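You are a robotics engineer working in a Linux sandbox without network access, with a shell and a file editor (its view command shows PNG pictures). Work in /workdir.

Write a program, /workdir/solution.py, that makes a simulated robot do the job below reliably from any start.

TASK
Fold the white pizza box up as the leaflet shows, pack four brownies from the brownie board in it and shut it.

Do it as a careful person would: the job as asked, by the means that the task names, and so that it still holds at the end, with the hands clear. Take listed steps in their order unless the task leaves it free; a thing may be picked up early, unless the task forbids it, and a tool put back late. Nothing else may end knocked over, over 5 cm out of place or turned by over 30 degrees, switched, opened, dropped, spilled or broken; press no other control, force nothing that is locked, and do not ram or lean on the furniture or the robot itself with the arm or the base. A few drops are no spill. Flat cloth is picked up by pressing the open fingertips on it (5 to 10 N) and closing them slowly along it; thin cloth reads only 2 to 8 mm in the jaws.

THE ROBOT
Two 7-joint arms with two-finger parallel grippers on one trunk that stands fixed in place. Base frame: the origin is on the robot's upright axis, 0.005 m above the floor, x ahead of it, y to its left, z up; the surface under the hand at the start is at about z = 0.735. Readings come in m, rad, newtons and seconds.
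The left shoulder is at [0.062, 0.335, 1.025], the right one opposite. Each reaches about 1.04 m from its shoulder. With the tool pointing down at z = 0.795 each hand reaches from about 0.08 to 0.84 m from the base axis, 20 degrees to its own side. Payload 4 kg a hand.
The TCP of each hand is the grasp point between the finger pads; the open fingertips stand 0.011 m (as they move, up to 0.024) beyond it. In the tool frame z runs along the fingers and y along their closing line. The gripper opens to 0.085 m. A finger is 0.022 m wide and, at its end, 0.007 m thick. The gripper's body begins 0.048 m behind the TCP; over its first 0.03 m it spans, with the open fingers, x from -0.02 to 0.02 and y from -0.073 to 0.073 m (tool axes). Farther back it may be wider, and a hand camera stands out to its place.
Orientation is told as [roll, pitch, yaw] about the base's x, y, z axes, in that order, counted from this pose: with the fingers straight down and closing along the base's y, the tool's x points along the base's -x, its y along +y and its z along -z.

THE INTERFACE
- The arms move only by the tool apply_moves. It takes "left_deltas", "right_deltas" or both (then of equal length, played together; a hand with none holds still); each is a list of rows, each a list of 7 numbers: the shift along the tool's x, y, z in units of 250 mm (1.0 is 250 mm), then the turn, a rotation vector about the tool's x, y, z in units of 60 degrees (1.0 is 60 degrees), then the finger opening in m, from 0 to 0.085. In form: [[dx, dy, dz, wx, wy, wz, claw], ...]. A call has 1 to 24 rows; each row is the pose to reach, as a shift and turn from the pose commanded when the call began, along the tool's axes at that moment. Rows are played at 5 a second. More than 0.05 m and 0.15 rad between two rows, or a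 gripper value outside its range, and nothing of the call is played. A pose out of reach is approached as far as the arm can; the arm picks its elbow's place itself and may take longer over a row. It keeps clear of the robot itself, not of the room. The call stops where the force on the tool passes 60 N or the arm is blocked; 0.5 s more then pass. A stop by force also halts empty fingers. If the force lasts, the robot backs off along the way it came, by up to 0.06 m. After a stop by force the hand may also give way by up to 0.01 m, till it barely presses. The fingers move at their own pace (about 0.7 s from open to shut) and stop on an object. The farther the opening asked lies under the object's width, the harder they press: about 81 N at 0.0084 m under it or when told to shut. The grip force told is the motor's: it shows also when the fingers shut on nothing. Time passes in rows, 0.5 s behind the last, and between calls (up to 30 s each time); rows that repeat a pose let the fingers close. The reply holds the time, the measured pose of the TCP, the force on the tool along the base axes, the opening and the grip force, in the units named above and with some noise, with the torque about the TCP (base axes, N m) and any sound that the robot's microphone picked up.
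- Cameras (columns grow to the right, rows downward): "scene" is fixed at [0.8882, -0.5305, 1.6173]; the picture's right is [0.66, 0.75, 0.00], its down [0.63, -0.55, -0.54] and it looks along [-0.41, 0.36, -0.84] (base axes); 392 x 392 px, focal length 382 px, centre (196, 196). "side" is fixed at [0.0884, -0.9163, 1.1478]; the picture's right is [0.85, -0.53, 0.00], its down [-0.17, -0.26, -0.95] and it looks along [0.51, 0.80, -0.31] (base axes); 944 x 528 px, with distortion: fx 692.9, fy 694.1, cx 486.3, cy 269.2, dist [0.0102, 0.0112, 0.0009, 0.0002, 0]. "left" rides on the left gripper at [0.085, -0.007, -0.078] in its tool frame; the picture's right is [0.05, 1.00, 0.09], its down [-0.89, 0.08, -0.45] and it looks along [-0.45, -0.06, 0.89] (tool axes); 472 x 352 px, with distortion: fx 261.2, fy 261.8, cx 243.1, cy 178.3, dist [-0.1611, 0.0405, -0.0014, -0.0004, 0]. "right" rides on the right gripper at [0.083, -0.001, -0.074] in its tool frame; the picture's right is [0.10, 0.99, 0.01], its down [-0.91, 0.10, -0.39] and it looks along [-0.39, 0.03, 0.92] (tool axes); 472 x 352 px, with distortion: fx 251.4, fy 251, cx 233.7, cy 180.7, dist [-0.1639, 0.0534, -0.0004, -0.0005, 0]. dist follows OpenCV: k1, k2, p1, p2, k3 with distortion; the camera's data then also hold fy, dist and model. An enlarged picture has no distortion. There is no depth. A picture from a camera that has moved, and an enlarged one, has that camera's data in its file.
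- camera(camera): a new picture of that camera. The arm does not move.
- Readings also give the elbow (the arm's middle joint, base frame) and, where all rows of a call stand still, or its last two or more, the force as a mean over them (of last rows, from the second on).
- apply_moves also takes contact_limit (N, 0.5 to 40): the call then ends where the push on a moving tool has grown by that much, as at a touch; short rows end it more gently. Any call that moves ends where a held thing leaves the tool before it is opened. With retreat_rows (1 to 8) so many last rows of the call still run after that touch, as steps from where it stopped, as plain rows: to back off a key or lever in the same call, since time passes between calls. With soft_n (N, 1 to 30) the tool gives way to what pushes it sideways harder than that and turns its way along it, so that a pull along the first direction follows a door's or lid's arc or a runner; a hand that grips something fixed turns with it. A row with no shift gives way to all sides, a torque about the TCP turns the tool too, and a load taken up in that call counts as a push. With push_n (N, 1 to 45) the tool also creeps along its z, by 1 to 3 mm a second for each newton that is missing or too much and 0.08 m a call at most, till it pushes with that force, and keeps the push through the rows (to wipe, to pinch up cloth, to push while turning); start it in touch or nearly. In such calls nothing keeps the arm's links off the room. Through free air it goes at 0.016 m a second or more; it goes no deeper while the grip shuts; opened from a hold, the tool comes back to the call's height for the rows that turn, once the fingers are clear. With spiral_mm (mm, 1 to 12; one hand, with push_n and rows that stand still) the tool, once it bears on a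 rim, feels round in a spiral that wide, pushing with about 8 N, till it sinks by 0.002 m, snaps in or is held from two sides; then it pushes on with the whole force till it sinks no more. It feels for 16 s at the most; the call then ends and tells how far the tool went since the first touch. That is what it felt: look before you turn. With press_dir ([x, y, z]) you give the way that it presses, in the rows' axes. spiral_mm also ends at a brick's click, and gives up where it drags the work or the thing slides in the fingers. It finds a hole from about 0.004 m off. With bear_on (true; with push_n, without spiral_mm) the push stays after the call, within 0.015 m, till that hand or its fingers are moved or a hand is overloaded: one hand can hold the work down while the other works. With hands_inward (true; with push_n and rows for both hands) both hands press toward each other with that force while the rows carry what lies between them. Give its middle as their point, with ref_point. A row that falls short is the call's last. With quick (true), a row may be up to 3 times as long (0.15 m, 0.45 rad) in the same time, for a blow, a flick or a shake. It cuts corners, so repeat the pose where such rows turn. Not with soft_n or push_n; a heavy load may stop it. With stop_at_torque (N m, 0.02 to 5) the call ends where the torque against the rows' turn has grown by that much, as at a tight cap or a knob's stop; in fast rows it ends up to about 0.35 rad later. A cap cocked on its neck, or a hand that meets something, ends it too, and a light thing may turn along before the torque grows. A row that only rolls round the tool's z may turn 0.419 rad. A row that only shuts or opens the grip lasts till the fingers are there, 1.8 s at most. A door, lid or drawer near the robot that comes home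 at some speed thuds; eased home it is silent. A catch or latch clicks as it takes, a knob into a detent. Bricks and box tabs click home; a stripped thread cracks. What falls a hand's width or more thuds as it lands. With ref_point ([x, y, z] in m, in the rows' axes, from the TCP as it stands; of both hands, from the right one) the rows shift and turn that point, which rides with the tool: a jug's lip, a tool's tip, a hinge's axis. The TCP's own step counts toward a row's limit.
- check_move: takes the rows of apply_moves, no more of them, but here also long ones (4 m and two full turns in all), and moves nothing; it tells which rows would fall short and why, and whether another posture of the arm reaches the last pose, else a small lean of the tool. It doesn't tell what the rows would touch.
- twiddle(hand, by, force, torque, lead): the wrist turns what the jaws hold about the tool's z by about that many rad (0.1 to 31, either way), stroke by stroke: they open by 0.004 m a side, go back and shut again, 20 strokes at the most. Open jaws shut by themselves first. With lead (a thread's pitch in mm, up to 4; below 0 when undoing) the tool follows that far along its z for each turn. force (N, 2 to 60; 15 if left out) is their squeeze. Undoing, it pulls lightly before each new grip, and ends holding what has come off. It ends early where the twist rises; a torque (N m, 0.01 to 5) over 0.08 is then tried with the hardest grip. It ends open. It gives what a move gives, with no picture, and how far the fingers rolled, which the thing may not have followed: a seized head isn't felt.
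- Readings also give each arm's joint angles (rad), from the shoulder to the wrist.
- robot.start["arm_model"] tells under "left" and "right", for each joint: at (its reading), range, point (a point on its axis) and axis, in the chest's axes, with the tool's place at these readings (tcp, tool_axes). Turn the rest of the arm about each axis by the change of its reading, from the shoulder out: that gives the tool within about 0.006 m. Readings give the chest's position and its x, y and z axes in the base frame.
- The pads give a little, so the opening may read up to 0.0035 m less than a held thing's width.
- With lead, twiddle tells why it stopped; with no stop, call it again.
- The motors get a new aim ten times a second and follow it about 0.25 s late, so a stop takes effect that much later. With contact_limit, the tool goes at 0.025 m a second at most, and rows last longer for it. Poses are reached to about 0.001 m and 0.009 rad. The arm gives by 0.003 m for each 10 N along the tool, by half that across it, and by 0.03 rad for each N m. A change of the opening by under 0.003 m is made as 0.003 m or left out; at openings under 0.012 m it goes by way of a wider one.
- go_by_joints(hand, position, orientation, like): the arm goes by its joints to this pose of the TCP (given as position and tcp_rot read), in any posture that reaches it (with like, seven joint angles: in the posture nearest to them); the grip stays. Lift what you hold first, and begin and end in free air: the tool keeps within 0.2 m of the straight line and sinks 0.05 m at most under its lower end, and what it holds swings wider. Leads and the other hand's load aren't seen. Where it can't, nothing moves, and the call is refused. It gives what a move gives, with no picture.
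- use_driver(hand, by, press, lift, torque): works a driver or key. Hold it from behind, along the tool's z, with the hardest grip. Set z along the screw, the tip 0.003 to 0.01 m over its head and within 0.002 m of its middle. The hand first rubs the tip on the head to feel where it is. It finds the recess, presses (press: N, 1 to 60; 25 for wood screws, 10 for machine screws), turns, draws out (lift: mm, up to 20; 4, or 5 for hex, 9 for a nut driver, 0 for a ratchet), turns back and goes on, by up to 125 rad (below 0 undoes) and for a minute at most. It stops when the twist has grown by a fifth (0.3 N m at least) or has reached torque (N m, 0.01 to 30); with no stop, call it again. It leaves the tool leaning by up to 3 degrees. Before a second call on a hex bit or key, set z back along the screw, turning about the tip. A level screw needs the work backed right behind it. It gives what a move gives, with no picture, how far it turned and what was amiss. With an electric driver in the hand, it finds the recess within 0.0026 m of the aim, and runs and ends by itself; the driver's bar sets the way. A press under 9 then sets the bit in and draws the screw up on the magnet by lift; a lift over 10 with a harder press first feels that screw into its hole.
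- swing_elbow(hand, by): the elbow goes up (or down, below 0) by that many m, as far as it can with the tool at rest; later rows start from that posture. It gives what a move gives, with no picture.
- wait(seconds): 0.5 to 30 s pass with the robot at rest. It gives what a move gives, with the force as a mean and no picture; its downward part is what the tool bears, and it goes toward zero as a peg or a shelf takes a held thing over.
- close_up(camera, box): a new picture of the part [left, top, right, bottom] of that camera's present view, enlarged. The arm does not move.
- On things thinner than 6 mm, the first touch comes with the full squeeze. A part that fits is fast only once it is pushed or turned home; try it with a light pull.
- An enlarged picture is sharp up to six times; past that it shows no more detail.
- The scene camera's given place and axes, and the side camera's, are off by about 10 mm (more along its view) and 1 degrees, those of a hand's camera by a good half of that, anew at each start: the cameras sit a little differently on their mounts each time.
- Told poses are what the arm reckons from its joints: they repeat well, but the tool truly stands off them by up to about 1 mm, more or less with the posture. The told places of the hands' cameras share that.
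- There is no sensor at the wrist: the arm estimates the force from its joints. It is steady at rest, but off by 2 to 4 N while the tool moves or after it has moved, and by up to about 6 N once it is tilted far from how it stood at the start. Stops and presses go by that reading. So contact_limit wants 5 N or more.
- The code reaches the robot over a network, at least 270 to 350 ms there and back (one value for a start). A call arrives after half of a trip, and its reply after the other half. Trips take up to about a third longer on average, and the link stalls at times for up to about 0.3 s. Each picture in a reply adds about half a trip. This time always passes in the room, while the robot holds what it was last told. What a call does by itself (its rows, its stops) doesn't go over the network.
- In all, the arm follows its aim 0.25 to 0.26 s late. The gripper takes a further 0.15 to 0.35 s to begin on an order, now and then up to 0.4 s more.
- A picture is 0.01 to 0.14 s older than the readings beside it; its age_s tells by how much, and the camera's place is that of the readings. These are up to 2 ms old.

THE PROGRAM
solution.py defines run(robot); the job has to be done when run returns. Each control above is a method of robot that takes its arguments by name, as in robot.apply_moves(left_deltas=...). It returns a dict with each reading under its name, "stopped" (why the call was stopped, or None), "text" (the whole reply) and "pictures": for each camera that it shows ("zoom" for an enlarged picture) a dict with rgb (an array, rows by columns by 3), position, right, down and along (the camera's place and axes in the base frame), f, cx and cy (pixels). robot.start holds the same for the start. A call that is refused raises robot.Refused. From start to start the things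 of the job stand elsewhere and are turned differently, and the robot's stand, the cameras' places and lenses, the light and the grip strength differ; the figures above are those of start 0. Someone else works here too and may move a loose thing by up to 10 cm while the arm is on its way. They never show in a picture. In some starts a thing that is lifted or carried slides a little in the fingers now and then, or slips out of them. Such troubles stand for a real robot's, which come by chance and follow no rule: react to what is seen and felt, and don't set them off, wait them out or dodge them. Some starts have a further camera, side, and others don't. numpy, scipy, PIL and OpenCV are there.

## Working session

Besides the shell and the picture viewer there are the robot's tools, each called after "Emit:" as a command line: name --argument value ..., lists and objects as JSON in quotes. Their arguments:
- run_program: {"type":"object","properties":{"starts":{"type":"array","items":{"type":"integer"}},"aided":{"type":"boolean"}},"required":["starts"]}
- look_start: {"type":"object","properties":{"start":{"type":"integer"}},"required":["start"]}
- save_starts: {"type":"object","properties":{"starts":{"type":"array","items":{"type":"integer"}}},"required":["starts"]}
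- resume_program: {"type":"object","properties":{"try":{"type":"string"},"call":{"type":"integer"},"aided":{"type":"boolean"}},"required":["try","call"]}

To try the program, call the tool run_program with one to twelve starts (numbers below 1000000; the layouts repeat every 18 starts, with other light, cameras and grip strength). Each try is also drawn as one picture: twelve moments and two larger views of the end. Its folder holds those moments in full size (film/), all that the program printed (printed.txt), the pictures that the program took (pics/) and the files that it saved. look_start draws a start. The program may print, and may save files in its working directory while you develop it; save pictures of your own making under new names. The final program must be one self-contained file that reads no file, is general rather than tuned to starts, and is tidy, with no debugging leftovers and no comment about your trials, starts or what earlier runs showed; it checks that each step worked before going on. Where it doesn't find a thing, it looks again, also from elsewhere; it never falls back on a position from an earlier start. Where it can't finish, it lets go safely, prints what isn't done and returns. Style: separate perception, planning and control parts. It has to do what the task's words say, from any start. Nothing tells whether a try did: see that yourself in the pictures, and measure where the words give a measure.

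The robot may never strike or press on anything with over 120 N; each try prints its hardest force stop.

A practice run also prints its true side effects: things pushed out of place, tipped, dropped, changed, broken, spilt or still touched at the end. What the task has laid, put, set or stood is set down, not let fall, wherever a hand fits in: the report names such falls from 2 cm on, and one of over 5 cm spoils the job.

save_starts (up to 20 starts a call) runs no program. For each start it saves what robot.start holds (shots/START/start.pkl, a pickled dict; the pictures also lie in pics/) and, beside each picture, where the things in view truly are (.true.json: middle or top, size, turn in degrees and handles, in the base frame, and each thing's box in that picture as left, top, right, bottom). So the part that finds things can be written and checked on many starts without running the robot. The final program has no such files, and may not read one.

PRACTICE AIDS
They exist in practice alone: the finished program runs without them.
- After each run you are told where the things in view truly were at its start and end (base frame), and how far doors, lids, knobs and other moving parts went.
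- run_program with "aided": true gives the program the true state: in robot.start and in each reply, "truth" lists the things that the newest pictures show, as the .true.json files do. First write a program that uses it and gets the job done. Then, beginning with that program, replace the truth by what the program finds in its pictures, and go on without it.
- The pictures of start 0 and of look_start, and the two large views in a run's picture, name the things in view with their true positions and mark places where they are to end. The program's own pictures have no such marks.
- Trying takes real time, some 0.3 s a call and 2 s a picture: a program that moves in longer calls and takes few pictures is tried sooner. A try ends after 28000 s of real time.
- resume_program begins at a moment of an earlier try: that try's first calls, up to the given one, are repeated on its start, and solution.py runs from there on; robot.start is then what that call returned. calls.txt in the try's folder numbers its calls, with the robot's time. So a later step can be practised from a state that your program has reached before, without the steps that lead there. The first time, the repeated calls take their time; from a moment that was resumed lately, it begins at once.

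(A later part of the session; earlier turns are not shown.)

```bash
cd /workdir && dev/build.sh dev/dbg.py dev/run_a.py && wc -l solution.py && cat dev/build.sh && cat dev/run_a.py
```

```text
1983 solution.py
#!/bin/bash
cd /workdir; cat $(ls dev/src/*.py | LC_ALL=C sort) "$@" > solution.py; python3 -m py_compile solution.py; rm -rf __pycache__

_init=Job.__init__
def init(s,r): _init(s,r); JOB[0]=s
Job.__init__=init
_run=run
def run(robot):
    try: _run(Counted(robot))
    except Exception as e:
        print('CRASH',e); log(traceback.format_exc()[-900:])
    log('END',' '.join('%s=%d'%kv for kv in sorted(SEEN.items())))
```

Emit:
run_program --starts '[84,85,86,87,88,89,90,91,92,93,94,95]' --aided true

```text
start 84: the program ran to its end; ended at 877 s after 409 calls; force stops 0; side effects: none; picture: runs/142_start84/film.png
truly, at the start (base frame, m): white pizza box middle [0.452, 0.145, 0.75], turned -70.0 degrees; brownie middle [0.512, -0.245, 0.773], turned -44.0 degrees; white pizza box inside top [0.453, 0.146, 0.752], turned -70.0 degrees; brownie middle [0.548, -0.108, 0.773], turned -62.0 degrees; brownie middle [0.475, -0.09, 0.773], turned 179.0 degrees; brownie middle [0.422, -0.172, 0.773], turned -33.0 degrees; brownie board middle [0.499, -0.161, 0.755], turned 73.0 degrees; white pizza box front wall middle [0.359, 0.112, 0.75], turned to -0.0 degrees (shut 90.0, open 0.0); white pizza box right side middle [0.488, 0.044, 0.75], turned to 0.0 degrees (shut 90.0, open 0.0); white pizza box wall top middle [0.336, 0.104, 0.75], turned to -0.0 degrees (shut 90.0, open 0.0); white pizza box back wall middle [0.544, 0.179, 0.75], turned to -0.0 degrees (shut 90.0, open 0.0); white pizza box left side middle [0.415, 0.247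, 0.75], turned to 0.0 degrees (shut 90.0, open 0.0); white pizza box right front ear middle [0.394, 0.01, 0.75], turned to -0.0 degrees (shut 90.0, open 0.0); white pizza box inner wall middle [0.313, 0.095, 0.75], turned to -0.0 degrees (shut 90.0, open 0.0); white pizza box right back ear middle [0.58, 0.077, 0.75], turned to 0.0 degrees (shut 90.0, open 0.0); white pizza box left front ear middle [0.321, 0.213, 0.75], turned to -0.0 degrees (shut 90.0, open 0.0)
truly, at the end (base frame, m): white pizza box middle [0.443, 0.178, 0.75], turned -30.0 degrees; brownie middle [0.429, 0.228, 0.765], turned -29.0 degrees; white pizza box inside top [0.444, 0.18, 0.752], turned -30.0 degrees; brownie middle [0.49, 0.193, 0.765], turned -29.0 degrees; brownie middle [0.399, 0.177, 0.765], turned -30.0 degrees; brownie middle [0.459, 0.141, 0.765], turned 150.0 degrees; brownie board middle [0.499, -0.161, 0.755], turned 73.0 degrees; white pizza box left back ear middle [0.425, 0.273, 0.772], turned to 89.4 degrees (shut 90.0, open 0.0); white pizza box back wall middle [0.481, 0.246, 0.772], turned to 87.3 degrees (shut 90.0, open 0.0); white pizza box lid middle [0.446, 0.185, 0.79], turned to 95.2 degrees (shut 90.0, open 0.0); white pizza box right back ear middle [0.533, 0.211, 0.772], turned to 89.4 degrees (shut 90.0, open 0.0); white pizza box left lid wing middle [0.375, 0.223, 0.774], turned to 92.9 degrees (shut 90.0, open 0.0); white pizza box left side middle [0.368, 0.221, 0.772], turned to 89.6 degrees (shut 90.0, open 0.0); white pizza box right lid wing middle [0.516, 0.142, 0.774], turned to 92.1 degrees (shut 90.0, open 0.0); white pizza box right side middle [0.518, 0.135, 0.772], turned to 89.6 degrees (shut 90.0, open 0.0); white pizza box wall top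 middle [0.406, 0.115, 0.794], turned to 89.2 degrees (shut 90.0, open 0.0)
truly, parts that move: white pizza box front wall turns from 90 (shut) to 0 (open) degrees: -0 at the start, -0 to 91.4 on the way, 89.3 at the end; white pizza box right side turns from 90 (shut) to 0 (open) degrees: 0 at the start, 0 to 137.1 on the way, 89.6 at the end; white pizza box wall top turns from 90 (shut) to 0 (open) degrees: -0 at the start, -0 to 98 on the way, 89.2 at the end; white pizza box back wall turns from 90 (shut) to 0 (open) degrees: -0 at the start, -0.4 to 88.4 on the way, 87.3 at the end; white pizza box left side turns from 90 (shut) to 0 (open) degrees: 0 at the start, 0 to 135.5 on the way, 89.6 at the end; white pizza box right front ear turns from 90 (shut) to 0 (open) degrees: -0 at the start, -5.6 to 143.7 on the way, 89.5 at the end; white pizza box inner wall turns from 90 (shut) to 0 (open) degrees: -0 at the start, -0 to 108.3 on the way, 89.8 at the end; white pizza box right back ear turns from 90 (shut) to 0 (open) degrees: 0 at the start, -5.5 to 172 on the way, 89.4 at the end
The box is folded, packed and shut.

start 85: the program ran to its end; ended at 898 s after 411 calls; force stops 0; side effects: none; picture: runs/142_start85/film.png
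truly, at the start (base frame, m): white pizza box middle [0.486, 0.247, 0.748], turned 47.0 degrees; brownie middle [0.544, -0.138, 0.772], turned -22.0 degrees; white pizza box inside top [0.484, 0.249, 0.75], turned 47.0 degrees; brownie middle [0.463, -0.122, 0.772], turned 82.0 degrees; brownie middle [0.471, -0.252, 0.772], turned -83.0 degrees; brownie middle [0.578, -0.21, 0.772], turned -54.0 degrees; white pizza box front wall middle [0.558, 0.181, 0.748], turned to -0.0 degrees (shut 90.0, open 0.0); white pizza box left side middle [0.412, 0.168, 0.748], turned to 0.0 degrees (shut 90.0, open 0.0); white pizza box wall top middle [0.576, 0.164, 0.748], turned to -0.0 degrees (shut 90.0, open 0.0); white pizza box right side middle [0.559, 0.327, 0.748], turned to 0.0 degrees (shut 90.0, open 0.0); white pizza box back wall middle [0.414, 0.314, 0.748], turned to -0.0 degrees (shut 90.0, open 0.0); white pizza box left front ear middle [0.486, 0.1, 0.748], turned to -0.0 degrees (shut 90.0, open 0.0); white pizza box inner wall middle [0.594, 0.147, 0.748], turned to 0.0 degrees (shut 90.0, open 0.0); white pizza box right front ear middle [0.633, 0.258, 0.748], turned to -0.0 degrees (shut 90.0, open 0.0); white pizza box left back ear middle [0.341, 0.235, 0.748], turned to 0.0 degrees (shut 90.0, open 0.0); white pizza box right back ear middle [0.488, 0.393, 0.748], turned to 0.0 degrees (shut 90.0, open 0.0)
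truly, at the end (base frame, m): white pizza box middle [0.454, 0.168, 0.748], turned -28.0 degrees; brownie middle [0.441, 0.218, 0.763], turned -28.0 degrees; white pizza box inside top [0.455, 0.17, 0.75], turned -28.0 degrees; brownie middle [0.502, 0.185, 0.763], turned 62.0 degrees; brownie middle [0.413, 0.165, 0.763], turned -28.0 degrees; brownie middle [0.474, 0.132, 0.763], turned -118.0 degrees; brownie board middle [0.516, -0.183, 0.753], turned 3.0 degrees; white pizza box left back ear middle [0.433, 0.262, 0.77], turned to 89.4 degrees (shut 90.0, open 0.0); white pizza box back wall middle [0.49, 0.237, 0.77], turned to 87.3 degrees (shut 90.0, open 0.0); white pizza box lid middle [0.457, 0.174, 0.788], turned to 95.4 degrees (shut 90.0, open 0.0); white pizza box right back ear middle [0.543, 0.204, 0.77], turned to 89.4 degrees (shut 90.0, open 0.0); white pizza box left lid wing middle [0.384, 0.211, 0.771], turned to 89.7 degrees (shut 90.0, open 0.0); white pizza box left side middle [0.377, 0.209, 0.77], turned to 89.6 degrees (shut 90.0, open 0.0); white pizza box right lid wing middle [0.529, 0.134, 0.771], turned to 89.8 degrees (shut 90.0, open 0.0); white pizza box right side middle [0.531, 0.127, 0.77], turned to 89.6 degrees (shut 90.0, open 0.0); white pizza box wall top middle [0.42, 0.103, 0.791], turned to 90.0 degrees (shut 90.0, open 0.0)
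truly, parts that move: white pizza box front wall turns from 90 (shut) to 0 (open) degrees: -0 at the start, -0 to 90.6 on the way, 89.3 at the end; white pizza box left side turns from 90 (shut) to 0 (open) degrees: 0 at the start, 0 to 137.5 on the way, 89.6 at the end; white pizza box wall top turns from 90 (shut) to 0 (open) degrees: -0 at the start, -0 to 98.3 on the way, 90 at the end; white pizza box right side turns from 90 (shut) to 0 (open) degrees: 0 at the start, 0 to 138.9 on the way, 89.6 at the end; white pizza box back wall turns from 90 (shut) to 0 (open) degrees: -0 at the start, -0.3 to 87.3 on the way, 87.3 at the end; white pizza box left front ear turns from 90 (shut) to 0 (open) degrees: -0 at the start, -6.6 to 141.8 on the way, 89.5 at the end; white pizza box inner wall turns from 90 (shut) to 0 (open) degrees: 0 at the start, 0 to 108.7 on the way, 89.1 at the end; white pizza box right front ear turns from 90 (shut) to 0 (open) degrees: -0 at the start, -9.4 to 142.9 on the way, 89.5 at the end
The box is folded, packed and shut.

start 86: the program ran to its end; ended at 991 s after 462 calls; force stops 0; side effects: none; picture: runs/142_start86/film.png
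truly, at the start (base frame, m): white pizza box middle [0.524, 0.273, 0.749], turned -51.0 degrees; brownie middle [0.468, -0.218, 0.772], turned -157.0 degrees; white pizza box inside top [0.525, 0.274, 0.75], turned -51.0 degrees; brownie middle [0.396, -0.164, 0.772], turned -39.0 degrees; brownie middle [0.526, -0.166, 0.772], turned 129.0 degrees; brownie middle [0.459, -0.117, 0.772], turned -142.0 degrees; white pizza box front wall middle [0.447, 0.211, 0.749], turned to -0.0 degrees (shut 90.0, open 0.0); white pizza box wall top middle [0.428, 0.195, 0.749], turned to -0.0 degrees (shut 90.0, open 0.0); white pizza box left side middle [0.456, 0.357, 0.749], turned to 0.0 degrees (shut 90.0, open 0.0); white pizza box left front ear middle [0.378, 0.293, 0.749], turned to -0.0 degrees (shut 90.0, open 0.0); white pizza box inner wall middle [0.409, 0.18, 0.749], turned to 0.0 degrees (shut 90.0, open 0.0); brownie board middle [0.474, -0.17, 0.753], turned 139.0 degrees; white pizza box right side middle [0.592, 0.189, 0.749], turned to 0.0 degrees (shut 90.0, open 0.0); white pizza box back wall middle [0.6, 0.334, 0.749], turned to -0.0 degrees (shut 90.0, open 0.0); white pizza box right front ear middle [0.514, 0.126, 0.749], turned to -0.0 degrees (shut 90.0, open 0.0); white pizza box left back ear middle [0.532, 0.418, 0.749], turned to 0.0 degrees (shut 90.0, open 0.0)
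truly, at the end (base frame, m): white pizza box middle [0.469, 0.209, 0.749], turned -20.0 degrees; brownie middle [0.45, 0.255, 0.764], turned -20.0 degrees; white pizza box inside top [0.47, 0.211, 0.75], turned -20.0 degrees; brownie middle [0.515, 0.231, 0.764], turned 160.0 degrees; brownie middle [0.429, 0.198, 0.764], turned -110.0 degrees; brownie middle [0.495, 0.176, 0.764], turned 160.0 degrees; white pizza box left back ear middle [0.436, 0.299, 0.77], turned to 89.4 degrees (shut 90.0, open 0.0); white pizza box back wall middle [0.496, 0.282, 0.77], turned to 87.3 degrees (shut 90.0, open 0.0); brownie board middle [0.474, -0.17, 0.753], turned 139.0 degrees; white pizza box lid middle [0.472, 0.216, 0.789], turned to 95.1 degrees (shut 90.0, open 0.0); white pizza box right back ear middle [0.553, 0.256, 0.77], turned to 89.4 degrees (shut 90.0, open 0.0); white pizza box left lid wing middle [0.394, 0.242, 0.772], turned to 91.2 degrees (shut 90.0, open 0.0); white pizza box left side middle [0.388, 0.239, 0.77], turned to 89.6 degrees (shut 90.0, open 0.0); box leaflet middle [0.751, -0.288, 0.88], turned -101.0 degrees; white pizza box right lid wing middle [0.547, 0.186, 0.772], turned to 91.8 degrees (shut 90.0, open 0.0); white pizza box right side middle [0.551, 0.179, 0.77], turned to 89.6 degrees (shut 90.0, open 0.0)
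truly, parts that move: white pizza box front wall turns from 90 (shut) to 0 (open) degrees: -0 at the start, -0 to 91 on the way, 89.3 at the end; white pizza box wall top turns from 90 (shut) to 0 (open) degrees: -0 at the start, -0 to 98.5 on the way, 89.1 at the end; white pizza box left side turns from 90 (shut) to 0 (open) degrees: 0 at the start, 0 to 137.2 on the way, 89.6 at the end; white pizza box left front ear turns from 90 (shut) to 0 (open) degrees: -0 at the start, -5.9 to 140.2 on the way, 89.5 at the end; white pizza box inner wall turns from 90 (shut) to 0 (open) degrees: 0 at the start, 0 to 108.4 on the way, 89.9 at the end; white pizza box right side turns from 90 (shut) to 0 (open) degrees: 0 at the start, 0 to 137.3 on the way, 89.6 at the end; white pizza box back wall turns from 90 (shut) to 0 (open) degrees: -0 at the start, -0.1 to 90 on the way, 87.3 at the end; white pizza box right front ear turns from 90 (shut) to 0 (open) degrees: -0 at the start, -6.2 to 142.4 on the way, 89.5 at the end
Trying again: an arm was stopped: stopped in row 1 (right hand): the arm was blocked; the commanded pose is now the measured one.
Trying again: an arm was stopped: stopped in row 1 (right hand): the arm was blocked; the commanded pose is now the measured one.
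Trying again: an arm was stopped: stopped in row 1 (right hand): the arm was blocked; the commanded pose is now the measured one.
Trying again: an arm was stopped: stopped in row 1 (right hand): the arm was blocked; the commanded pose is now the measured one.
The box is folded, packed and shut.

start 87: the program ran to its end; ended at 1046 s after 513 calls; force stops 0; side effects: none; picture: runs/142_start87/film.png
truly, at the start (base frame, m): white pizza box middle [0.482, 0.128, 0.741], turned 10.0 degrees; brownie middle [0.586, -0.201, 0.765], turned 129.0 degrees; white pizza box inside top [0.482, 0.129, 0.742], turned 10.0 degrees; brownie middle [0.455, -0.223, 0.765], turned -31.0 degrees; brownie middle [0.483, -0.138, 0.765], turned -109.0 degrees; brownie middle [0.545, -0.27, 0.765], turned -23.0 degrees; brownie board middle [0.515, -0.214, 0.745], turned -113.0 degrees; white pizza box left side middle [0.375, 0.11, 0.741], turned to 0.0 degrees (shut 90.0, open 0.0); white pizza box front wall middle [0.498, 0.031, 0.741], turned to -0.0 degrees (shut 90.0, open 0.0); white pizza box back wall middle [0.466, 0.225, 0.741], turned to -0.0 degrees (shut 90.0, open 0.0); white pizza box left front ear middle [0.392, 0.011, 0.741], turned to -0.0 degrees (shut 90.0, open 0.0); white pizza box wall top middle [0.502, 0.006, 0.741], turned to -0.0 degrees (shut 90.0, open 0.0); white pizza box left back ear middle [0.359, 0.206, 0.741], turned to 0.0 degrees (shut 90.0, open 0.0); white pizza box inner wall middle [0.507, -0.018, 0.741], turned to 0.0 degrees (shut 90.0, open 0.0); white pizza box right side middle [0.589, 0.146, 0.741], turned to 0.0 degrees (shut 90.0, open 0.0); white pizza box right front ear middle [0.605, 0.047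, 0.741], turned to -0.0 degrees (shut 90.0, open 0.0)
truly, at the end (base frame, m): white pizza box middle [0.452, 0.171, 0.741], turned -30.0 degrees; brownie middle [0.441, 0.221, 0.756], turned -30.0 degrees; white pizza box inside top [0.453, 0.172, 0.742], turned -30.0 degrees; brownie middle [0.501, 0.185, 0.756], turned -30.0 degrees; brownie middle [0.41, 0.168, 0.756], turned -120.0 degrees; brownie middle [0.471, 0.133, 0.756], turned 150.0 degrees; brownie board middle [0.515, -0.214, 0.745], turned -113.0 degrees; white pizza box left back ear middle [0.435, 0.265, 0.762], turned to 89.3 degrees (shut 90.0, open 0.0); white pizza box back wall middle [0.491, 0.238, 0.763], turned to 87.3 degrees (shut 90.0, open 0.0); white pizza box lid middle [0.456, 0.177, 0.781], turned to 95.3 degrees (shut 90.0, open 0.0); white pizza box left lid wing middle [0.383, 0.216, 0.764], turned to 88.4 degrees (shut 90.0, open 0.0); white pizza box right back ear middle [0.543, 0.203, 0.762], turned to 89.4 degrees (shut 90.0, open 0.0); white pizza box left side middle [0.377, 0.214, 0.763], turned to 89.6 degrees (shut 90.0, open 0.0); white pizza box right lid wing middle [0.526, 0.134, 0.764], turned to 90.6 degrees (shut 90.0, open 0.0); white pizza box right side middle [0.527, 0.127, 0.763], turned to 89.8 degrees (shut 90.0, open 0.0); white pizza box wall top middle [0.416, 0.107, 0.784], turned to 88.9 degrees (shut 90.0, open 0.0)
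truly, parts that move: white pizza box left side turns from 90 (shut) to 0 (open) degrees: 0 at the start, 0 to 140.8 on the way, 89.6 at the end; white pizza box front wall turns from 90 (shut) to 0 (open) degrees: -0 at the start, -0 to 89.9 on the way, 89.3 at the end; white pizza box back wall turns from 90 (shut) to 0 (open) degrees: -0 at the start, -0.2 to 89 on the way, 87.3 at the end; white pizza box left front ear turns from 90 (shut) to 0 (open) degrees: -0 at the start, -13.6 to 142.8 on the way, 89.5 at the end; white pizza box wall top turns from 90 (shut) to 0 (open) degrees: -0 at the start, -0 to 98.1 on the way, 88.9 at the end; white pizza box left back ear turns from 90 (shut) to 0 (open) degrees: 0 at the start, -13.5 to 171.4 on the way, 89.3 at the end; white pizza box inner wall turns from 90 (shut) to 0 (open) degrees: 0 at the start, 0 to 109 on the way, 90.2 at the end; white pizza box right side turns from 90 (shut) to 0 (open) degrees: 0 at the start, 0 to 140.3 on the way, 89.8 at the end
Trying again: the brownie slips in the fingers.
Trying again: the brownie slips in the fingers.
Trying again: the brownie slips in the fingers.
The box is folded, packed and shut.

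start 88: the program ran to its end; ended at 898 s after 414 calls; force stops 0; side effects: none; picture: runs/142_start88/film.png
truly, at the start (base frame, m): white pizza box middle [0.431, 0.138, 0.748], turned -51.0 degrees; brownie middle [0.508, -0.102, 0.771], turned 119.0 degrees; white pizza box inside top [0.432, 0.139, 0.75], turned -51.0 degrees; brownie middle [0.397, -0.096, 0.771], turned 73.0 degrees; brownie middle [0.375, -0.206, 0.771], turned -39.0 degrees; brownie middle [0.501, -0.191, 0.771], turned 40.0 degrees; box leaflet middle [0.746, -0.369, 0.879], turned -88.0 degrees; brownie board middle [0.441, -0.168, 0.752], turned -89.0 degrees; white pizza box back wall middle [0.507, 0.2, 0.748], turned to -0.0 degrees (shut 90.0, open 0.0); white pizza box left back ear middle [0.439, 0.283, 0.748], turned to 0.0 degrees (shut 90.0, open 0.0); white pizza box lid middle [0.58, 0.258, 0.748], turned to 0.0 degrees (shut 90.0, open 0.0); white pizza box left lid wing middle [0.52, 0.336, 0.748], turned to 0.0 degrees (shut 90.0, open 0.0); white pizza box right back ear middle [0.574, 0.115, 0.748], turned to 0.0 degrees (shut 90.0, open 0.0); white pizza box left side middle [0.363, 0.222, 0.748], turned to 0.0 degrees (shut 90.0, open 0.0); white pizza box right lid wing middle [0.643, 0.183, 0.748], turned to 0.0 degrees (shut 90.0, open 0.0); white pizza box right side middle [0.498, 0.054, 0.748], turned to 0.0 degrees (shut 90.0, open 0.0)
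truly, at the end (base frame, m): white pizza box middle [0.45, 0.178, 0.748], turned -30.0 degrees; brownie middle [0.438, 0.228, 0.763], turned -30.0 degrees; white pizza box inside top [0.451, 0.18, 0.75], turned -30.0 degrees; brownie middle [0.498, 0.192, 0.763], turned 60.0 degrees; brownie middle [0.408, 0.176, 0.763], turned 59.0 degrees; brownie middle [0.468, 0.14, 0.763], turned 150.0 degrees; brownie board middle [0.441, -0.168, 0.752], turned -89.0 degrees; white pizza box left back ear middle [0.434, 0.273, 0.77], turned to 89.5 degrees (shut 90.0, open 0.0); white pizza box back wall middle [0.49, 0.245, 0.77], turned to 87.2 degrees (shut 90.0, open 0.0); white pizza box lid middle [0.454, 0.185, 0.788], turned to 95.1 degrees (shut 90.0, open 0.0); white pizza box left lid wing middle [0.382, 0.224, 0.772], turned to 91.7 degrees (shut 90.0, open 0.0); white pizza box right back ear middle [0.541, 0.21, 0.77], turned to 89.5 degrees (shut 90.0, open 0.0); white pizza box left side middle [0.375, 0.222, 0.77], turned to 89.6 degrees (shut 90.0, open 0.0); box leaflet middle [0.746, -0.369, 0.879], turned -88.0 degrees; white pizza box right lid wing middle [0.523, 0.141, 0.772], turned to 90.8 degrees (shut 90.0, open 0.0); white pizza box right side middle [0.525, 0.135, 0.77], turned to 89.6 degrees (shut 90.0, open 0.0)
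truly, parts that move: white pizza box back wall turns from 90 (shut) to 0 (open) degrees: -0 at the start, -0.3 to 88.3 on the way, 87.2 at the end; white pizza box left back ear turns from 90 (shut) to 0 (open) degrees: 0 at the start, -4.4 to 172 on the way, 89.5 at the end; white pizza box lid turns from 90 (shut) to 0 (open) degrees: 0 at the start, 0 to 95.1 on the way, 95.1 at the end; white pizza box left lid wing turns from 90 (shut) to 0 (open) degrees: 0 at the start, 0 to 172 on the way, 91.7 at the end; white pizza box right back ear turns from 90 (shut) to 0 (open) degrees: 0 at the start, -5.9 to 171.6 on the way, 89.5 at the end; white pizza box left side turns from 90 (shut) to 0 (open) degrees: 0 at the start, 0 to 136.5 on the way, 89.6 at the end; white pizza box right lid wing turns from 90 (shut) to 0 (open) degrees: 0 at the start, 0 to 172 on the way, 90.8 at the end; white pizza box right side turns from 90 (shut) to 0 (open) degrees: 0 at the start, 0 to 137.2 on the way, 89.6 at the end
The box is folded, packed and shut.

start 89: the program ran to its end; ended at 937 s after 439 calls; force stops 0; side effects: none; picture: runs/142_start89/film.png
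truly, at the start (base frame, m): white pizza box middle [0.454, 0.155, 0.74], turned -111.0 degrees; brownie middle [0.522, -0.261, 0.765], turned -175.0 degrees; white pizza box inside top [0.455, 0.154, 0.742], turned -111.0 degrees; brownie middle [0.463, -0.186, 0.765], turned -7.0 degrees; brownie middle [0.489, -0.113, 0.765], turned 64.0 degrees; brownie middle [0.583, -0.196, 0.765], turned 113.0 degrees; white pizza box back wall middle [0.545, 0.12, 0.74], turned to -0.0 degrees (shut 90.0, open 0.0); white pizza box left back ear middle [0.583, 0.221, 0.74], turned to 0.0 degrees (shut 90.0, open 0.0); white pizza box right back ear middle [0.506, 0.019, 0.74], turned to 0.0 degrees (shut 90.0, open 0.0); white pizza box lid middle [0.632, 0.087, 0.74], turned to 0.0 degrees (shut 90.0, open 0.0); white pizza box left side middle [0.492, 0.256, 0.74], turned to 0.0 degrees (shut 90.0, open 0.0); white pizza box right side middle [0.415, 0.054, 0.74], turned to 0.0 degrees (shut 90.0, open 0.0); white pizza box left lid wing middle [0.67, 0.177, 0.74], turned to 0.0 degrees (shut 90.0, open 0.0); white pizza box right lid wing middle [0.6, -0.006, 0.74], turned to 0.0 degrees (shut 90.0, open 0.0); brownie board middle [0.517, -0.193, 0.745], turned 57.0 degrees; white pizza box front wall middle [0.362, 0.19, 0.74], turned to -0.0 degrees (shut 90.0, open 0.0)
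truly, at the end (base frame, m): white pizza box middle [0.461, 0.197, 0.74], turned -30.0 degrees; brownie middle [0.452, 0.247, 0.755], turned 59.0 degrees; white pizza box inside top [0.462, 0.198, 0.742], turned -30.0 degrees; brownie middle [0.512, 0.213, 0.755], turned -30.0 degrees; brownie middle [0.42, 0.195, 0.755], turned 149.0 degrees; brownie middle [0.481, 0.159, 0.755], turned 150.0 degrees; white pizza box left back ear middle [0.444, 0.292, 0.762], turned to 89.5 degrees (shut 90.0, open 0.0); brownie board middle [0.517, -0.193, 0.745], turned 57.0 degrees; white pizza box back wall middle [0.5, 0.264, 0.762], turned to 87.3 degrees (shut 90.0, open 0.0); white pizza box lid middle [0.465, 0.203, 0.78], turned to 95.4 degrees (shut 90.0, open 0.0); white pizza box left lid wing middle [0.393, 0.242, 0.763], turned to 90.6 degrees (shut 90.0, open 0.0); white pizza box left side middle [0.386, 0.24, 0.762], turned to 89.6 degrees (shut 90.0, open 0.0); white pizza box right back ear middle [0.552, 0.229, 0.762], turned to 89.5 degrees (shut 90.0, open 0.0); white pizza box right lid wing middle [0.535, 0.16, 0.763], turned to 89.1 degrees (shut 90.0, open 0.0); white pizza box wall top middle [0.424, 0.133, 0.783], turned to 87.6 degrees (shut 90.0, open 0.0); white pizza box right side middle [0.536, 0.153, 0.762], turned to 89.6 degrees (shut 90.0, open 0.0)
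truly, parts that move: white pizza box back wall turns from 90 (shut) to 0 (open) degrees: -0 at the start, -0.4 to 88.5 on the way, 87.3 at the end; white pizza box left back ear turns from 90 (shut) to 0 (open) degrees: 0 at the start, -10.1 to 172 on the way, 89.5 at the end; white pizza box right back ear turns from 90 (shut) to 0 (open) degrees: 0 at the start, -12.7 to 172 on the way, 89.5 at the end; white pizza box lid turns from 90 (shut) to 0 (open) degrees: 0 at the start, 0 to 95.4 on the way, 95.4 at the end; white pizza box left side turns from 90 (shut) to 0 (open) degrees: 0 at the start, 0 to 139.2 on the way, 89.6 at the end; white pizza box right side turns from 90 (shut) to 0 (open) degrees: 0 at the start, 0 to 140.4 on the way, 89.6 at the end; white pizza box left lid wing turns from 90 (shut) to 0 (open) degrees: 0 at the start, 0 to 172 on the way, 90.6 at the end; white pizza box right lid wing turns from 90 (shut) to 0 (open) degrees: 0 at the start, 0 to 172 on the way, 89.1 at the end
Trying again: the brownie slips in the fingers.
The box is folded, packed and shut.

start 90: the program ran to its end; ended at 885 s after 413 calls; force stops 0; side effects: none; picture: runs/142_start90/film.png
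truly, at the start (base frame, m): white pizza box middle [0.529, 0.042, 0.737], turned 9.0 degrees; brownie middle [0.517, -0.35, 0.76], turned 29.0 degrees; white pizza box inside top [0.529, 0.044, 0.738], turned 9.0 degrees; brownie middle [0.427, -0.301, 0.76], turned -126.0 degrees; brownie middle [0.353, -0.324, 0.76], turned -2.0 degrees; brownie middle [0.408, -0.396, 0.76], turned 85.0 degrees; white pizza box left side middle [0.422, 0.025, 0.737], turned to 0.0 degrees (shut 90.0, open 0.0); white pizza box left front ear middle [0.439, -0.074, 0.737], turned to -0.0 degrees (shut 90.0, open 0.0); white pizza box left back ear middle [0.407, 0.121, 0.737], turned to 0.0 degrees (shut 90.0, open 0.0); brownie board middle [0.426, -0.348, 0.741], turned -57.0 degrees; white pizza box front wall middle [0.545, -0.055, 0.737], turned to -0.0 degrees (shut 90.0, open 0.0); white pizza box wall top middle [0.549, -0.079, 0.737], turned to -0.0 degrees (shut 90.0, open 0.0); white pizza box back wall middle [0.514, 0.139, 0.737], turned to -0.0 degrees (shut 90.0, open 0.0); white pizza box inner wall middle [0.553, -0.103, 0.737], turned to 0.0 degrees (shut 90.0, open 0.0); white pizza box left lid wing middle [0.401, 0.218, 0.737], turned to 0.0 degrees (shut 90.0, open 0.0); white pizza box lid middle [0.499, 0.231, 0.737], turned to 0.0 degrees (shut 90.0, open 0.0)
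truly, at the end (base frame, m): white pizza box middle [0.499, 0.101, 0.737], turned 0.0 degrees; brownie middle [0.464, 0.138, 0.751], turned 90.0 degrees; white pizza box inside top [0.499, 0.103, 0.738], turned 0.0 degrees; brownie middle [0.534, 0.137, 0.751], turned 0.0 degrees; brownie middle [0.463, 0.077, 0.751], turned -90.0 degrees; brownie middle [0.534, 0.077, 0.751], turned 0.0 degrees; brownie board middle [0.426, -0.348, 0.741], turned -57.0 degrees; white pizza box back wall middle [0.499, 0.179, 0.759], turned to 87.3 degrees (shut 90.0, open 0.0); white pizza box left back ear middle [0.437, 0.174, 0.758], turned to 89.5 degrees (shut 90.0, open 0.0); white pizza box right back ear middle [0.561, 0.174, 0.758], turned to 89.5 degrees (shut 90.0, open 0.0); white pizza box wall top middle [0.499, 0.027, 0.78], turned to 87.9 degrees (shut 90.0, open 0.0); white pizza box front wall middle [0.499, 0.024, 0.759], turned to 89.3 degrees (shut 90.0, open 0.0); white pizza box lid middle [0.499, 0.108, 0.777], turned to 95.4 degrees (shut 90.0, open 0.0); white pizza box left front ear middle [0.44, 0.028, 0.759], turned to 89.5 degrees (shut 90.0, open 0.0); white pizza box inner wall middle [0.499, 0.031, 0.759], turned to 91.1 degrees (shut 90.0, open 0.0); white pizza box right front ear middle [0.559, 0.028, 0.759], turned to 89.5 degrees (shut 90.0, open 0.0)
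truly, parts that move: white pizza box left side turns from 90 (shut) to 0 (open) degrees: 0 at the start, 0 to 141.3 on the way, 89.6 at the end; white pizza box left front ear turns from 90 (shut) to 0 (open) degrees: -0 at the start, -14.5 to 142.8 on the way, 89.5 at the end; white pizza box left back ear turns from 90 (shut) to 0 (open) degrees: 0 at the start, -14.5 to 171.8 on the way, 89.5 at the end; white pizza box front wall turns from 90 (shut) to 0 (open) degrees: -0 at the start, -0 to 90.6 on the way, 89.3 at the end; white pizza box wall top turns from 90 (shut) to 0 (open) degrees: -0 at the start, -0 to 98.8 on the way, 87.9 at the end; white pizza box back wall turns from 90 (shut) to 0 (open) degrees: -0 at the start, -0.2 to 89.1 on the way, 87.3 at the end; white pizza box inner wall turns from 90 (shut) to 0 (open) degrees: 0 at the start, 0 to 112.4 on the way, 91.1 at the end; white pizza box left lid wing turns from 90 (shut) to 0 (open) degrees: 0 at the start, 0 to 172 on the way, 89.4 at the end
The box is folded, packed and shut.

start 91: the program ran to its end; ended at 1008 s after 457 calls; force stops 0; side effects: none; picture: runs/142_start91/film.png
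truly, at the start (base frame, m): white pizza box middle [0.596, 0.148, 0.742], turned -106.0 degrees; brownie middle [0.547, -0.199, 0.765], turned -112.0 degrees; white pizza box inside top [0.598, 0.147, 0.743], turned -106.0 degrees; brownie middle [0.508, -0.282, 0.765], turned -115.0 degrees; brownie middle [0.492, -0.153, 0.765], turned 117.0 degrees; brownie middle [0.406, -0.209, 0.765], turned 57.0 degrees; white pizza box inner wall middle [0.454, 0.188, 0.742], turned to 0.0 degrees (shut 90.0, open 0.0); white pizza box wall top middle [0.477, 0.181, 0.742], turned to -0.0 degrees (shut 90.0, open 0.0); white pizza box front wall middle [0.501, 0.174, 0.742], turned to -0.0 degrees (shut 90.0, open 0.0); white pizza box right front ear middle [0.47, 0.071, 0.742], turned to -0.0 degrees (shut 90.0, open 0.0); brownie board middle [0.494, -0.2, 0.746], turned -39.0 degrees; white pizza box right side middle [0.567, 0.044, 0.742], turned to 0.0 degrees (shut 90.0, open 0.0); white pizza box left front ear middle [0.529, 0.279, 0.742], turned to -0.0 degrees (shut 90.0, open 0.0); white pizza box left side middle [0.625, 0.252, 0.742], turned to 0.0 degrees (shut 90.0, open 0.0); white pizza box back wall middle [0.691, 0.121, 0.742], turned to -0.0 degrees (shut 90.0, open 0.0); white pizza box right back ear middle [0.661, 0.017, 0.742], turned to 0.0 degrees (shut 90.0, open 0.0)
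truly, at the end (base frame, m): white pizza box middle [0.479, 0.184, 0.742], turned -21.0 degrees; brownie middle [0.459, 0.227, 0.756], turned -111.0 degrees; white pizza box inside top [0.48, 0.185, 0.743], turned -21.0 degrees; brownie middle [0.524, 0.202, 0.756], turned 69.0 degrees; brownie middle [0.438, 0.171, 0.756], turned 69.0 degrees; brownie middle [0.503, 0.147, 0.756], turned -111.0 degrees; white pizza box wall top middle [0.453, 0.115, 0.785], turned to 88.5 degrees (shut 90.0, open 0.0); white pizza box front wall middle [0.452, 0.112, 0.764], turned to 89.3 degrees (shut 90.0, open 0.0); white pizza box inner wall middle [0.454, 0.118, 0.764], turned to 90.6 degrees (shut 90.0, open 0.0); white pizza box lid flap middle [0.456, 0.123, 0.761], turned to 84.2 degrees (shut 90.0, open 0.0); white pizza box right front ear middle [0.509, 0.094, 0.764], turned to 89.5 degrees (shut 90.0, open 0.0); white pizza box lid middle [0.482, 0.19, 0.782], turned to 95.4 degrees (shut 90.0, open 0.0); white pizza box left front ear middle [0.397, 0.136, 0.764], turned to 89.5 degrees (shut 90.0, open 0.0); white pizza box right lid wing middle [0.557, 0.159, 0.765], turned to 91.7 degrees (shut 90.0, open 0.0); white pizza box right side middle [0.56, 0.153, 0.764], turned to 89.6 degrees (shut 90.0, open 0.0); white pizza box left lid wing middle [0.405, 0.217, 0.765], turned to 91.8 degrees (shut 90.0, open 0.0)
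truly, parts that move: white pizza box inner wall turns from 90 (shut) to 0 (open) degrees: 0 at the start, 0 to 107.7 on the way, 90.6 at the end; white pizza box wall top turns from 90 (shut) to 0 (open) degrees: -0 at the start, -0 to 98.5 on the way, 88.5 at the end; white pizza box front wall turns from 90 (shut) to 0 (open) degrees: -0 at the start, -0 to 91.8 on the way, 89.3 at the end; white pizza box right front ear turns from 90 (shut) to 0 (open) degrees: -0 at the start, -2.7 to 141.5 on the way, 89.5 at the end; white pizza box right side turns from 90 (shut) to 0 (open) degrees: 0 at the start, 0 to 135.7 on the way, 89.6 at the end; white pizza box left front ear turns from 90 (shut) to 0 (open) degrees: -0 at the start, -4.5 to 141.6 on the way, 89.5 at the end; white pizza box left side turns from 90 (shut) to 0 (open) degrees: 0 at the start, 0 to 136.5 on the way, 89.6 at the end; white pizza box back wall turns from 90 (shut) to 0 (open) degrees: -0 at the start, -0.1 to 87.7 on the way, 87.3 at the end
Trying again: the brownie isn't where it was.
Trying again: the lid isn't shut.
Stopped: the lid isn't shut. Not done: shutting the box.

start 92: the program ran to its end; ended at 1099 s after 554 calls; force stops 0; side effects: brownie broken; picture: runs/142_start92/film.png
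truly, at the start (base frame, m): white pizza box middle [0.477, 0.198, 0.736], turned -92.0 degrees; brownie middle [0.445, -0.04, 0.761], turned -142.0 degrees; white pizza box inside top [0.479, 0.198, 0.737], turned -92.0 degrees; brownie middle [0.418, -0.147, 0.761], turned 60.0 degrees; brownie middle [0.503, -0.207, 0.761], turned -26.0 degrees; brownie middle [0.539, -0.077, 0.761], turned -102.0 degrees; white pizza box back wall middle [0.575, 0.194, 0.736], turned to -0.0 degrees (shut 90.0, open 0.0); white pizza box left side middle [0.481, 0.306, 0.736], turned to 0.0 degrees (shut 90.0, open 0.0); white pizza box left back ear middle [0.579, 0.302, 0.736], turned to 0.0 degrees (shut 90.0, open 0.0); white pizza box front wall middle [0.379, 0.202, 0.736], turned to -0.0 degrees (shut 90.0, open 0.0); white pizza box right side middle [0.473, 0.09, 0.736], turned to 0.0 degrees (shut 90.0, open 0.0); white pizza box wall top middle [0.354, 0.203, 0.736], turned to -0.0 degrees (shut 90.0, open 0.0); white pizza box left front ear middle [0.381, 0.31, 0.736], turned to -0.0 degrees (shut 90.0, open 0.0); white pizza box right back ear middle [0.57, 0.086, 0.736], turned to 0.0 degrees (shut 90.0, open 0.0); white pizza box inner wall middle [0.329, 0.204, 0.736], turned to 0.0 degrees (shut 90.0, open 0.0); white pizza box lid middle [0.668, 0.191, 0.736], turned to 0.0 degrees (shut 90.0, open 0.0)
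truly, at the end (base frame, m): white pizza box middle [0.446, 0.208, 0.736], turned -30.0 degrees; brownie middle [0.433, 0.257, 0.751], turned 60.0 degrees; white pizza box inside top [0.446, 0.21, 0.737], turned -30.0 degrees; brownie middle [0.494, 0.223, 0.751], turned -30.0 degrees; brownie middle [0.406, 0.207, 0.751], turned -120.0 degrees; brownie middle [0.465, 0.171, 0.751], turned -120.0 degrees; white pizza box left back ear middle [0.428, 0.303, 0.758], turned to 89.4 degrees (shut 90.0, open 0.0); white pizza box back wall middle [0.484, 0.276, 0.758], turned to 87.3 degrees (shut 90.0, open 0.0); brownie board middle [0.473, -0.126, 0.741], turned 67.0 degrees; white pizza box lid middle [0.449, 0.214, 0.776], turned to 95.4 degrees (shut 90.0, open 0.0); white pizza box right back ear middle [0.536, 0.241, 0.758], turned to 89.4 degrees (shut 90.0, open 0.0); white pizza box left lid wing middle [0.377, 0.253, 0.759], turned to 91.9 degrees (shut 90.0, open 0.0); white pizza box left side middle [0.37, 0.251, 0.758], turned to 89.6 degrees (shut 90.0, open 0.0); box leaflet middle [0.759, -0.16, 0.867], turned -87.0 degrees; white pizza box right lid wing middle [0.519, 0.172, 0.759], turned to 91.4 degrees (shut 90.0, open 0.0); white pizza box right side middle [0.521, 0.165, 0.758], turned to 89.6 degrees (shut 90.0, open 0.0)
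truly, parts that move: white pizza box back wall turns from 90 (shut) to 0 (open) degrees: -0 at the start, -0.1 to 88.5 on the way, 87.3 at the end; white pizza box left side turns from 90 (shut) to 0 (open) degrees: 0 at the start, 0 to 137.2 on the way, 89.6 at the end; white pizza box left back ear turns from 90 (shut) to 0 (open) degrees: 0 at the start, -5.9 to 172 on the way, 89.4 at the end; white pizza box front wall turns from 90 (shut) to 0 (open) degrees: -0 at the start, -0 to 90.9 on the way, 89.3 at the end; white pizza box right side turns from 90 (shut) to 0 (open) degrees: 0 at the start, 0 to 136.4 on the way, 89.6 at the end; white pizza box wall top turns from 90 (shut) to 0 (open) degrees: -0 at the start, -0 to 97.7 on the way, 89.1 at the end; white pizza box left front ear turns from 90 (shut) to 0 (open) degrees: -0 at the start, -5.9 to 143.2 on the way, 89.5 at the end; white pizza box right back ear turns from 90 (shut) to 0 (open) degrees: 0 at the start, -4.2 to 172 on the way, 89.4 at the end
Trying again: the brownie isn't where it was.
Trying again: the brownie slips in the fingers.
Trying again: the brownie slips in the fingers.
Trying again: the brownie slips in the fingers.
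Trying again: the brownie slips in the fingers.
Trying again: the brownie slips in the fingers.
The box is folded, packed and shut.

start 93: the program ran to its end; ended at 931 s after 417 calls; force stops 0; side effects: none; picture: runs/142_start93/film.png
truly, at the start (base frame, m): white pizza box middle [0.438, 0.161, 0.736], turned -123.0 degrees; brownie middle [0.463, -0.33, 0.759], turned -173.0 degrees; white pizza box inside top [0.44, 0.16, 0.738], turned -123.0 degrees; brownie middle [0.361, -0.271, 0.759], turned 143.0 degrees; brownie middle [0.448, -0.215, 0.759], turned 20.0 degrees; brownie middle [0.513, -0.262, 0.759], turned 167.0 degrees; brownie board middle [0.46, -0.28, 0.741], turned 135.0 degrees; white pizza box right side middle [0.38, 0.07, 0.736], turned to 0.0 degrees (shut 90.0, open 0.0); white pizza box right back ear middle [0.463, 0.018, 0.736], turned to 0.0 degrees (shut 90.0, open 0.0); box leaflet middle [0.815, -0.352, 0.868], turned -77.0 degrees; white pizza box right front ear middle [0.296, 0.124, 0.736], turned to -0.0 degrees (shut 90.0, open 0.0); white pizza box back wall middle [0.521, 0.108, 0.736], turned to -0.0 degrees (shut 90.0, open 0.0); white pizza box front wall middle [0.356, 0.214, 0.736], turned to -0.0 degrees (shut 90.0, open 0.0); white pizza box wall top middle [0.335, 0.228, 0.736], turned to -0.0 degrees (shut 90.0, open 0.0); white pizza box right lid wing middle [0.549, -0.026, 0.736], turned to 0.0 degrees (shut 90.0, open 0.0); white pizza box inner wall middle [0.314, 0.241, 0.736], turned to -0.0 degrees (shut 90.0, open 0.0)
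truly, at the end (base frame, m): white pizza box middle [0.459, 0.192, 0.736], turned -30.0 degrees; brownie middle [0.447, 0.241, 0.75], turned 149.0 degrees; white pizza box inside top [0.46, 0.193, 0.738], turned -30.0 degrees; brownie middle [0.506, 0.205, 0.75], turned 150.0 degrees; brownie middle [0.416, 0.188, 0.75], turned 60.0 degrees; brownie middle [0.476, 0.153, 0.75], turned 150.0 degrees; brownie board middle [0.46, -0.28, 0.741], turned 135.0 degrees; white pizza box left back ear middle [0.443, 0.287, 0.758], turned to 89.4 degrees (shut 90.0, open 0.0); white pizza box back wall middle [0.498, 0.259, 0.758], turned to 88.0 degrees (shut 90.0, open 0.0); white pizza box lid middle [0.463, 0.197, 0.776], turned to 94.3 degrees (shut 90.0, open 0.0); white pizza box left lid wing middle [0.39, 0.237, 0.76], turned to 88.8 degrees (shut 90.0, open 0.0); white pizza box right back ear middle [0.55, 0.224, 0.758], turned to 89.4 degrees (shut 90.0, open 0.0); white pizza box left side middle [0.385, 0.236, 0.758], turned to 89.5 degrees (shut 90.0, open 0.0); white pizza box right lid wing middle [0.532, 0.154, 0.76], turned to 91.9 degrees (shut 90.0, open 0.0); white pizza box wall top middle [0.422, 0.128, 0.78], turned to 88.0 degrees (shut 90.0, open 0.0); white pizza box right side middle [0.534, 0.148, 0.758], turned to 89.5 degrees (shut 90.0, open 0.0)
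truly, parts that move: white pizza box right side turns from 90 (shut) to 0 (open) degrees: 0 at the start, 0 to 140.3 on the way, 89.5 at the end; white pizza box right back ear turns from 90 (shut) to 0 (open) degrees: 0 at the start, -12.5 to 171.5 on the way, 89.4 at the end; white pizza box right front ear turns from 90 (shut) to 0 (open) degrees: -0 at the start, -12.5 to 142.4 on the way, 89.5 at the end; white pizza box back wall turns from 90 (shut) to 0 (open) degrees: -0 at the start, -0.2 to 89.3 on the way, 88 at the end; white pizza box front wall turns from 90 (shut) to 0 (open) degrees: -0 at the start, -0 to 91.4 on the way, 89.3 at the end; white pizza box wall top turns from 90 (shut) to 0 (open) degrees: -0 at the start, -0 to 98.7 on the way, 88 at the end; white pizza box right lid wing turns from 90 (shut) to 0 (open) degrees: 0 at the start, 0 to 172 on the way, 91.9 at the end; white pizza box inner wall turns from 90 (shut) to 0 (open) degrees: -0 at the start, -0 to 111 on the way, 91 at the end
The box is folded, packed and shut.

start 94: the program ran to its end; ended at 1023 s after 473 calls; force stops 0; side effects: none; picture: runs/142_start94/film.png
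truly, at the start (base frame, m): white pizza box middle [0.48, 0.111, 0.742], turned -115.0 degrees; brownie middle [0.436, -0.258, 0.766], turned 90.0 degrees; white pizza box inside top [0.481, 0.11, 0.744], turned -115.0 degrees; brownie middle [0.517, -0.233, 0.766], turned 20.0 degrees; brownie middle [0.548, -0.327, 0.766], turned 18.0 degrees; brownie middle [0.45, -0.334, 0.766], turned 149.0 degrees; brownie board middle [0.492, -0.274, 0.747], turned 10.0 degrees; white pizza box front wall middle [0.391, 0.153, 0.742], turned to -0.0 degrees (shut 90.0, open 0.0); white pizza box wall top middle [0.369, 0.164, 0.742], turned to -0.0 degrees (shut 90.0, open 0.0); white pizza box right side middle [0.434, 0.013, 0.742], turned to 0.0 degrees (shut 90.0, open 0.0); white pizza box right front ear middle [0.343, 0.056, 0.742], turned to -0.0 degrees (shut 90.0, open 0.0); white pizza box inner wall middle [0.346, 0.174, 0.742], turned to 0.0 degrees (shut 90.0, open 0.0); white pizza box left side middle [0.526, 0.209, 0.742], turned to 0.0 degrees (shut 90.0, open 0.0); white pizza box back wall middle [0.569, 0.069, 0.742], turned to -0.0 degrees (shut 90.0, open 0.0); white pizza box left front ear middle [0.435, 0.251, 0.742], turned to -0.0 degrees (shut 90.0, open 0.0); white pizza box right back ear middle [0.522, -0.029, 0.742], turned to 0.0 degrees (shut 90.0, open 0.0)
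truly, at the end (base frame, m): white pizza box middle [0.458, 0.164, 0.742], turned -30.0 degrees; brownie middle [0.446, 0.213, 0.757], turned 149.0 degrees; white pizza box inside top [0.459, 0.166, 0.744], turned -30.0 degrees; brownie middle [0.506, 0.178, 0.757], turned 60.0 degrees; brownie middle [0.415, 0.162, 0.757], turned 60.0 degrees; brownie middle [0.476, 0.126, 0.757], turned 60.0 degrees; brownie board middle [0.492, -0.274, 0.747], turned 10.0 degrees; white pizza box left back ear middle [0.441, 0.259, 0.764], turned to 89.4 degrees (shut 90.0, open 0.0); white pizza box back wall middle [0.497, 0.231, 0.764], turned to 87.2 degrees (shut 90.0, open 0.0); white pizza box left lid wing middle [0.39, 0.21, 0.766], turned to 91.9 degrees (shut 90.0, open 0.0); white pizza box lid middle [0.462, 0.17, 0.782], turned to 95.1 degrees (shut 90.0, open 0.0); white pizza box right back ear middle [0.549, 0.196, 0.764], turned to 89.4 degrees (shut 90.0, open 0.0); white pizza box left side middle [0.383, 0.208, 0.764], turned to 89.6 degrees (shut 90.0, open 0.0); box leaflet middle [0.782, -0.345, 0.874], turned -86.0 degrees; white pizza box right lid wing middle [0.531, 0.127, 0.766], turned to 91.0 degrees (shut 90.0, open 0.0); white pizza box right side middle [0.533, 0.121, 0.764], turned to 89.6 degrees (shut 90.0, open 0.0)
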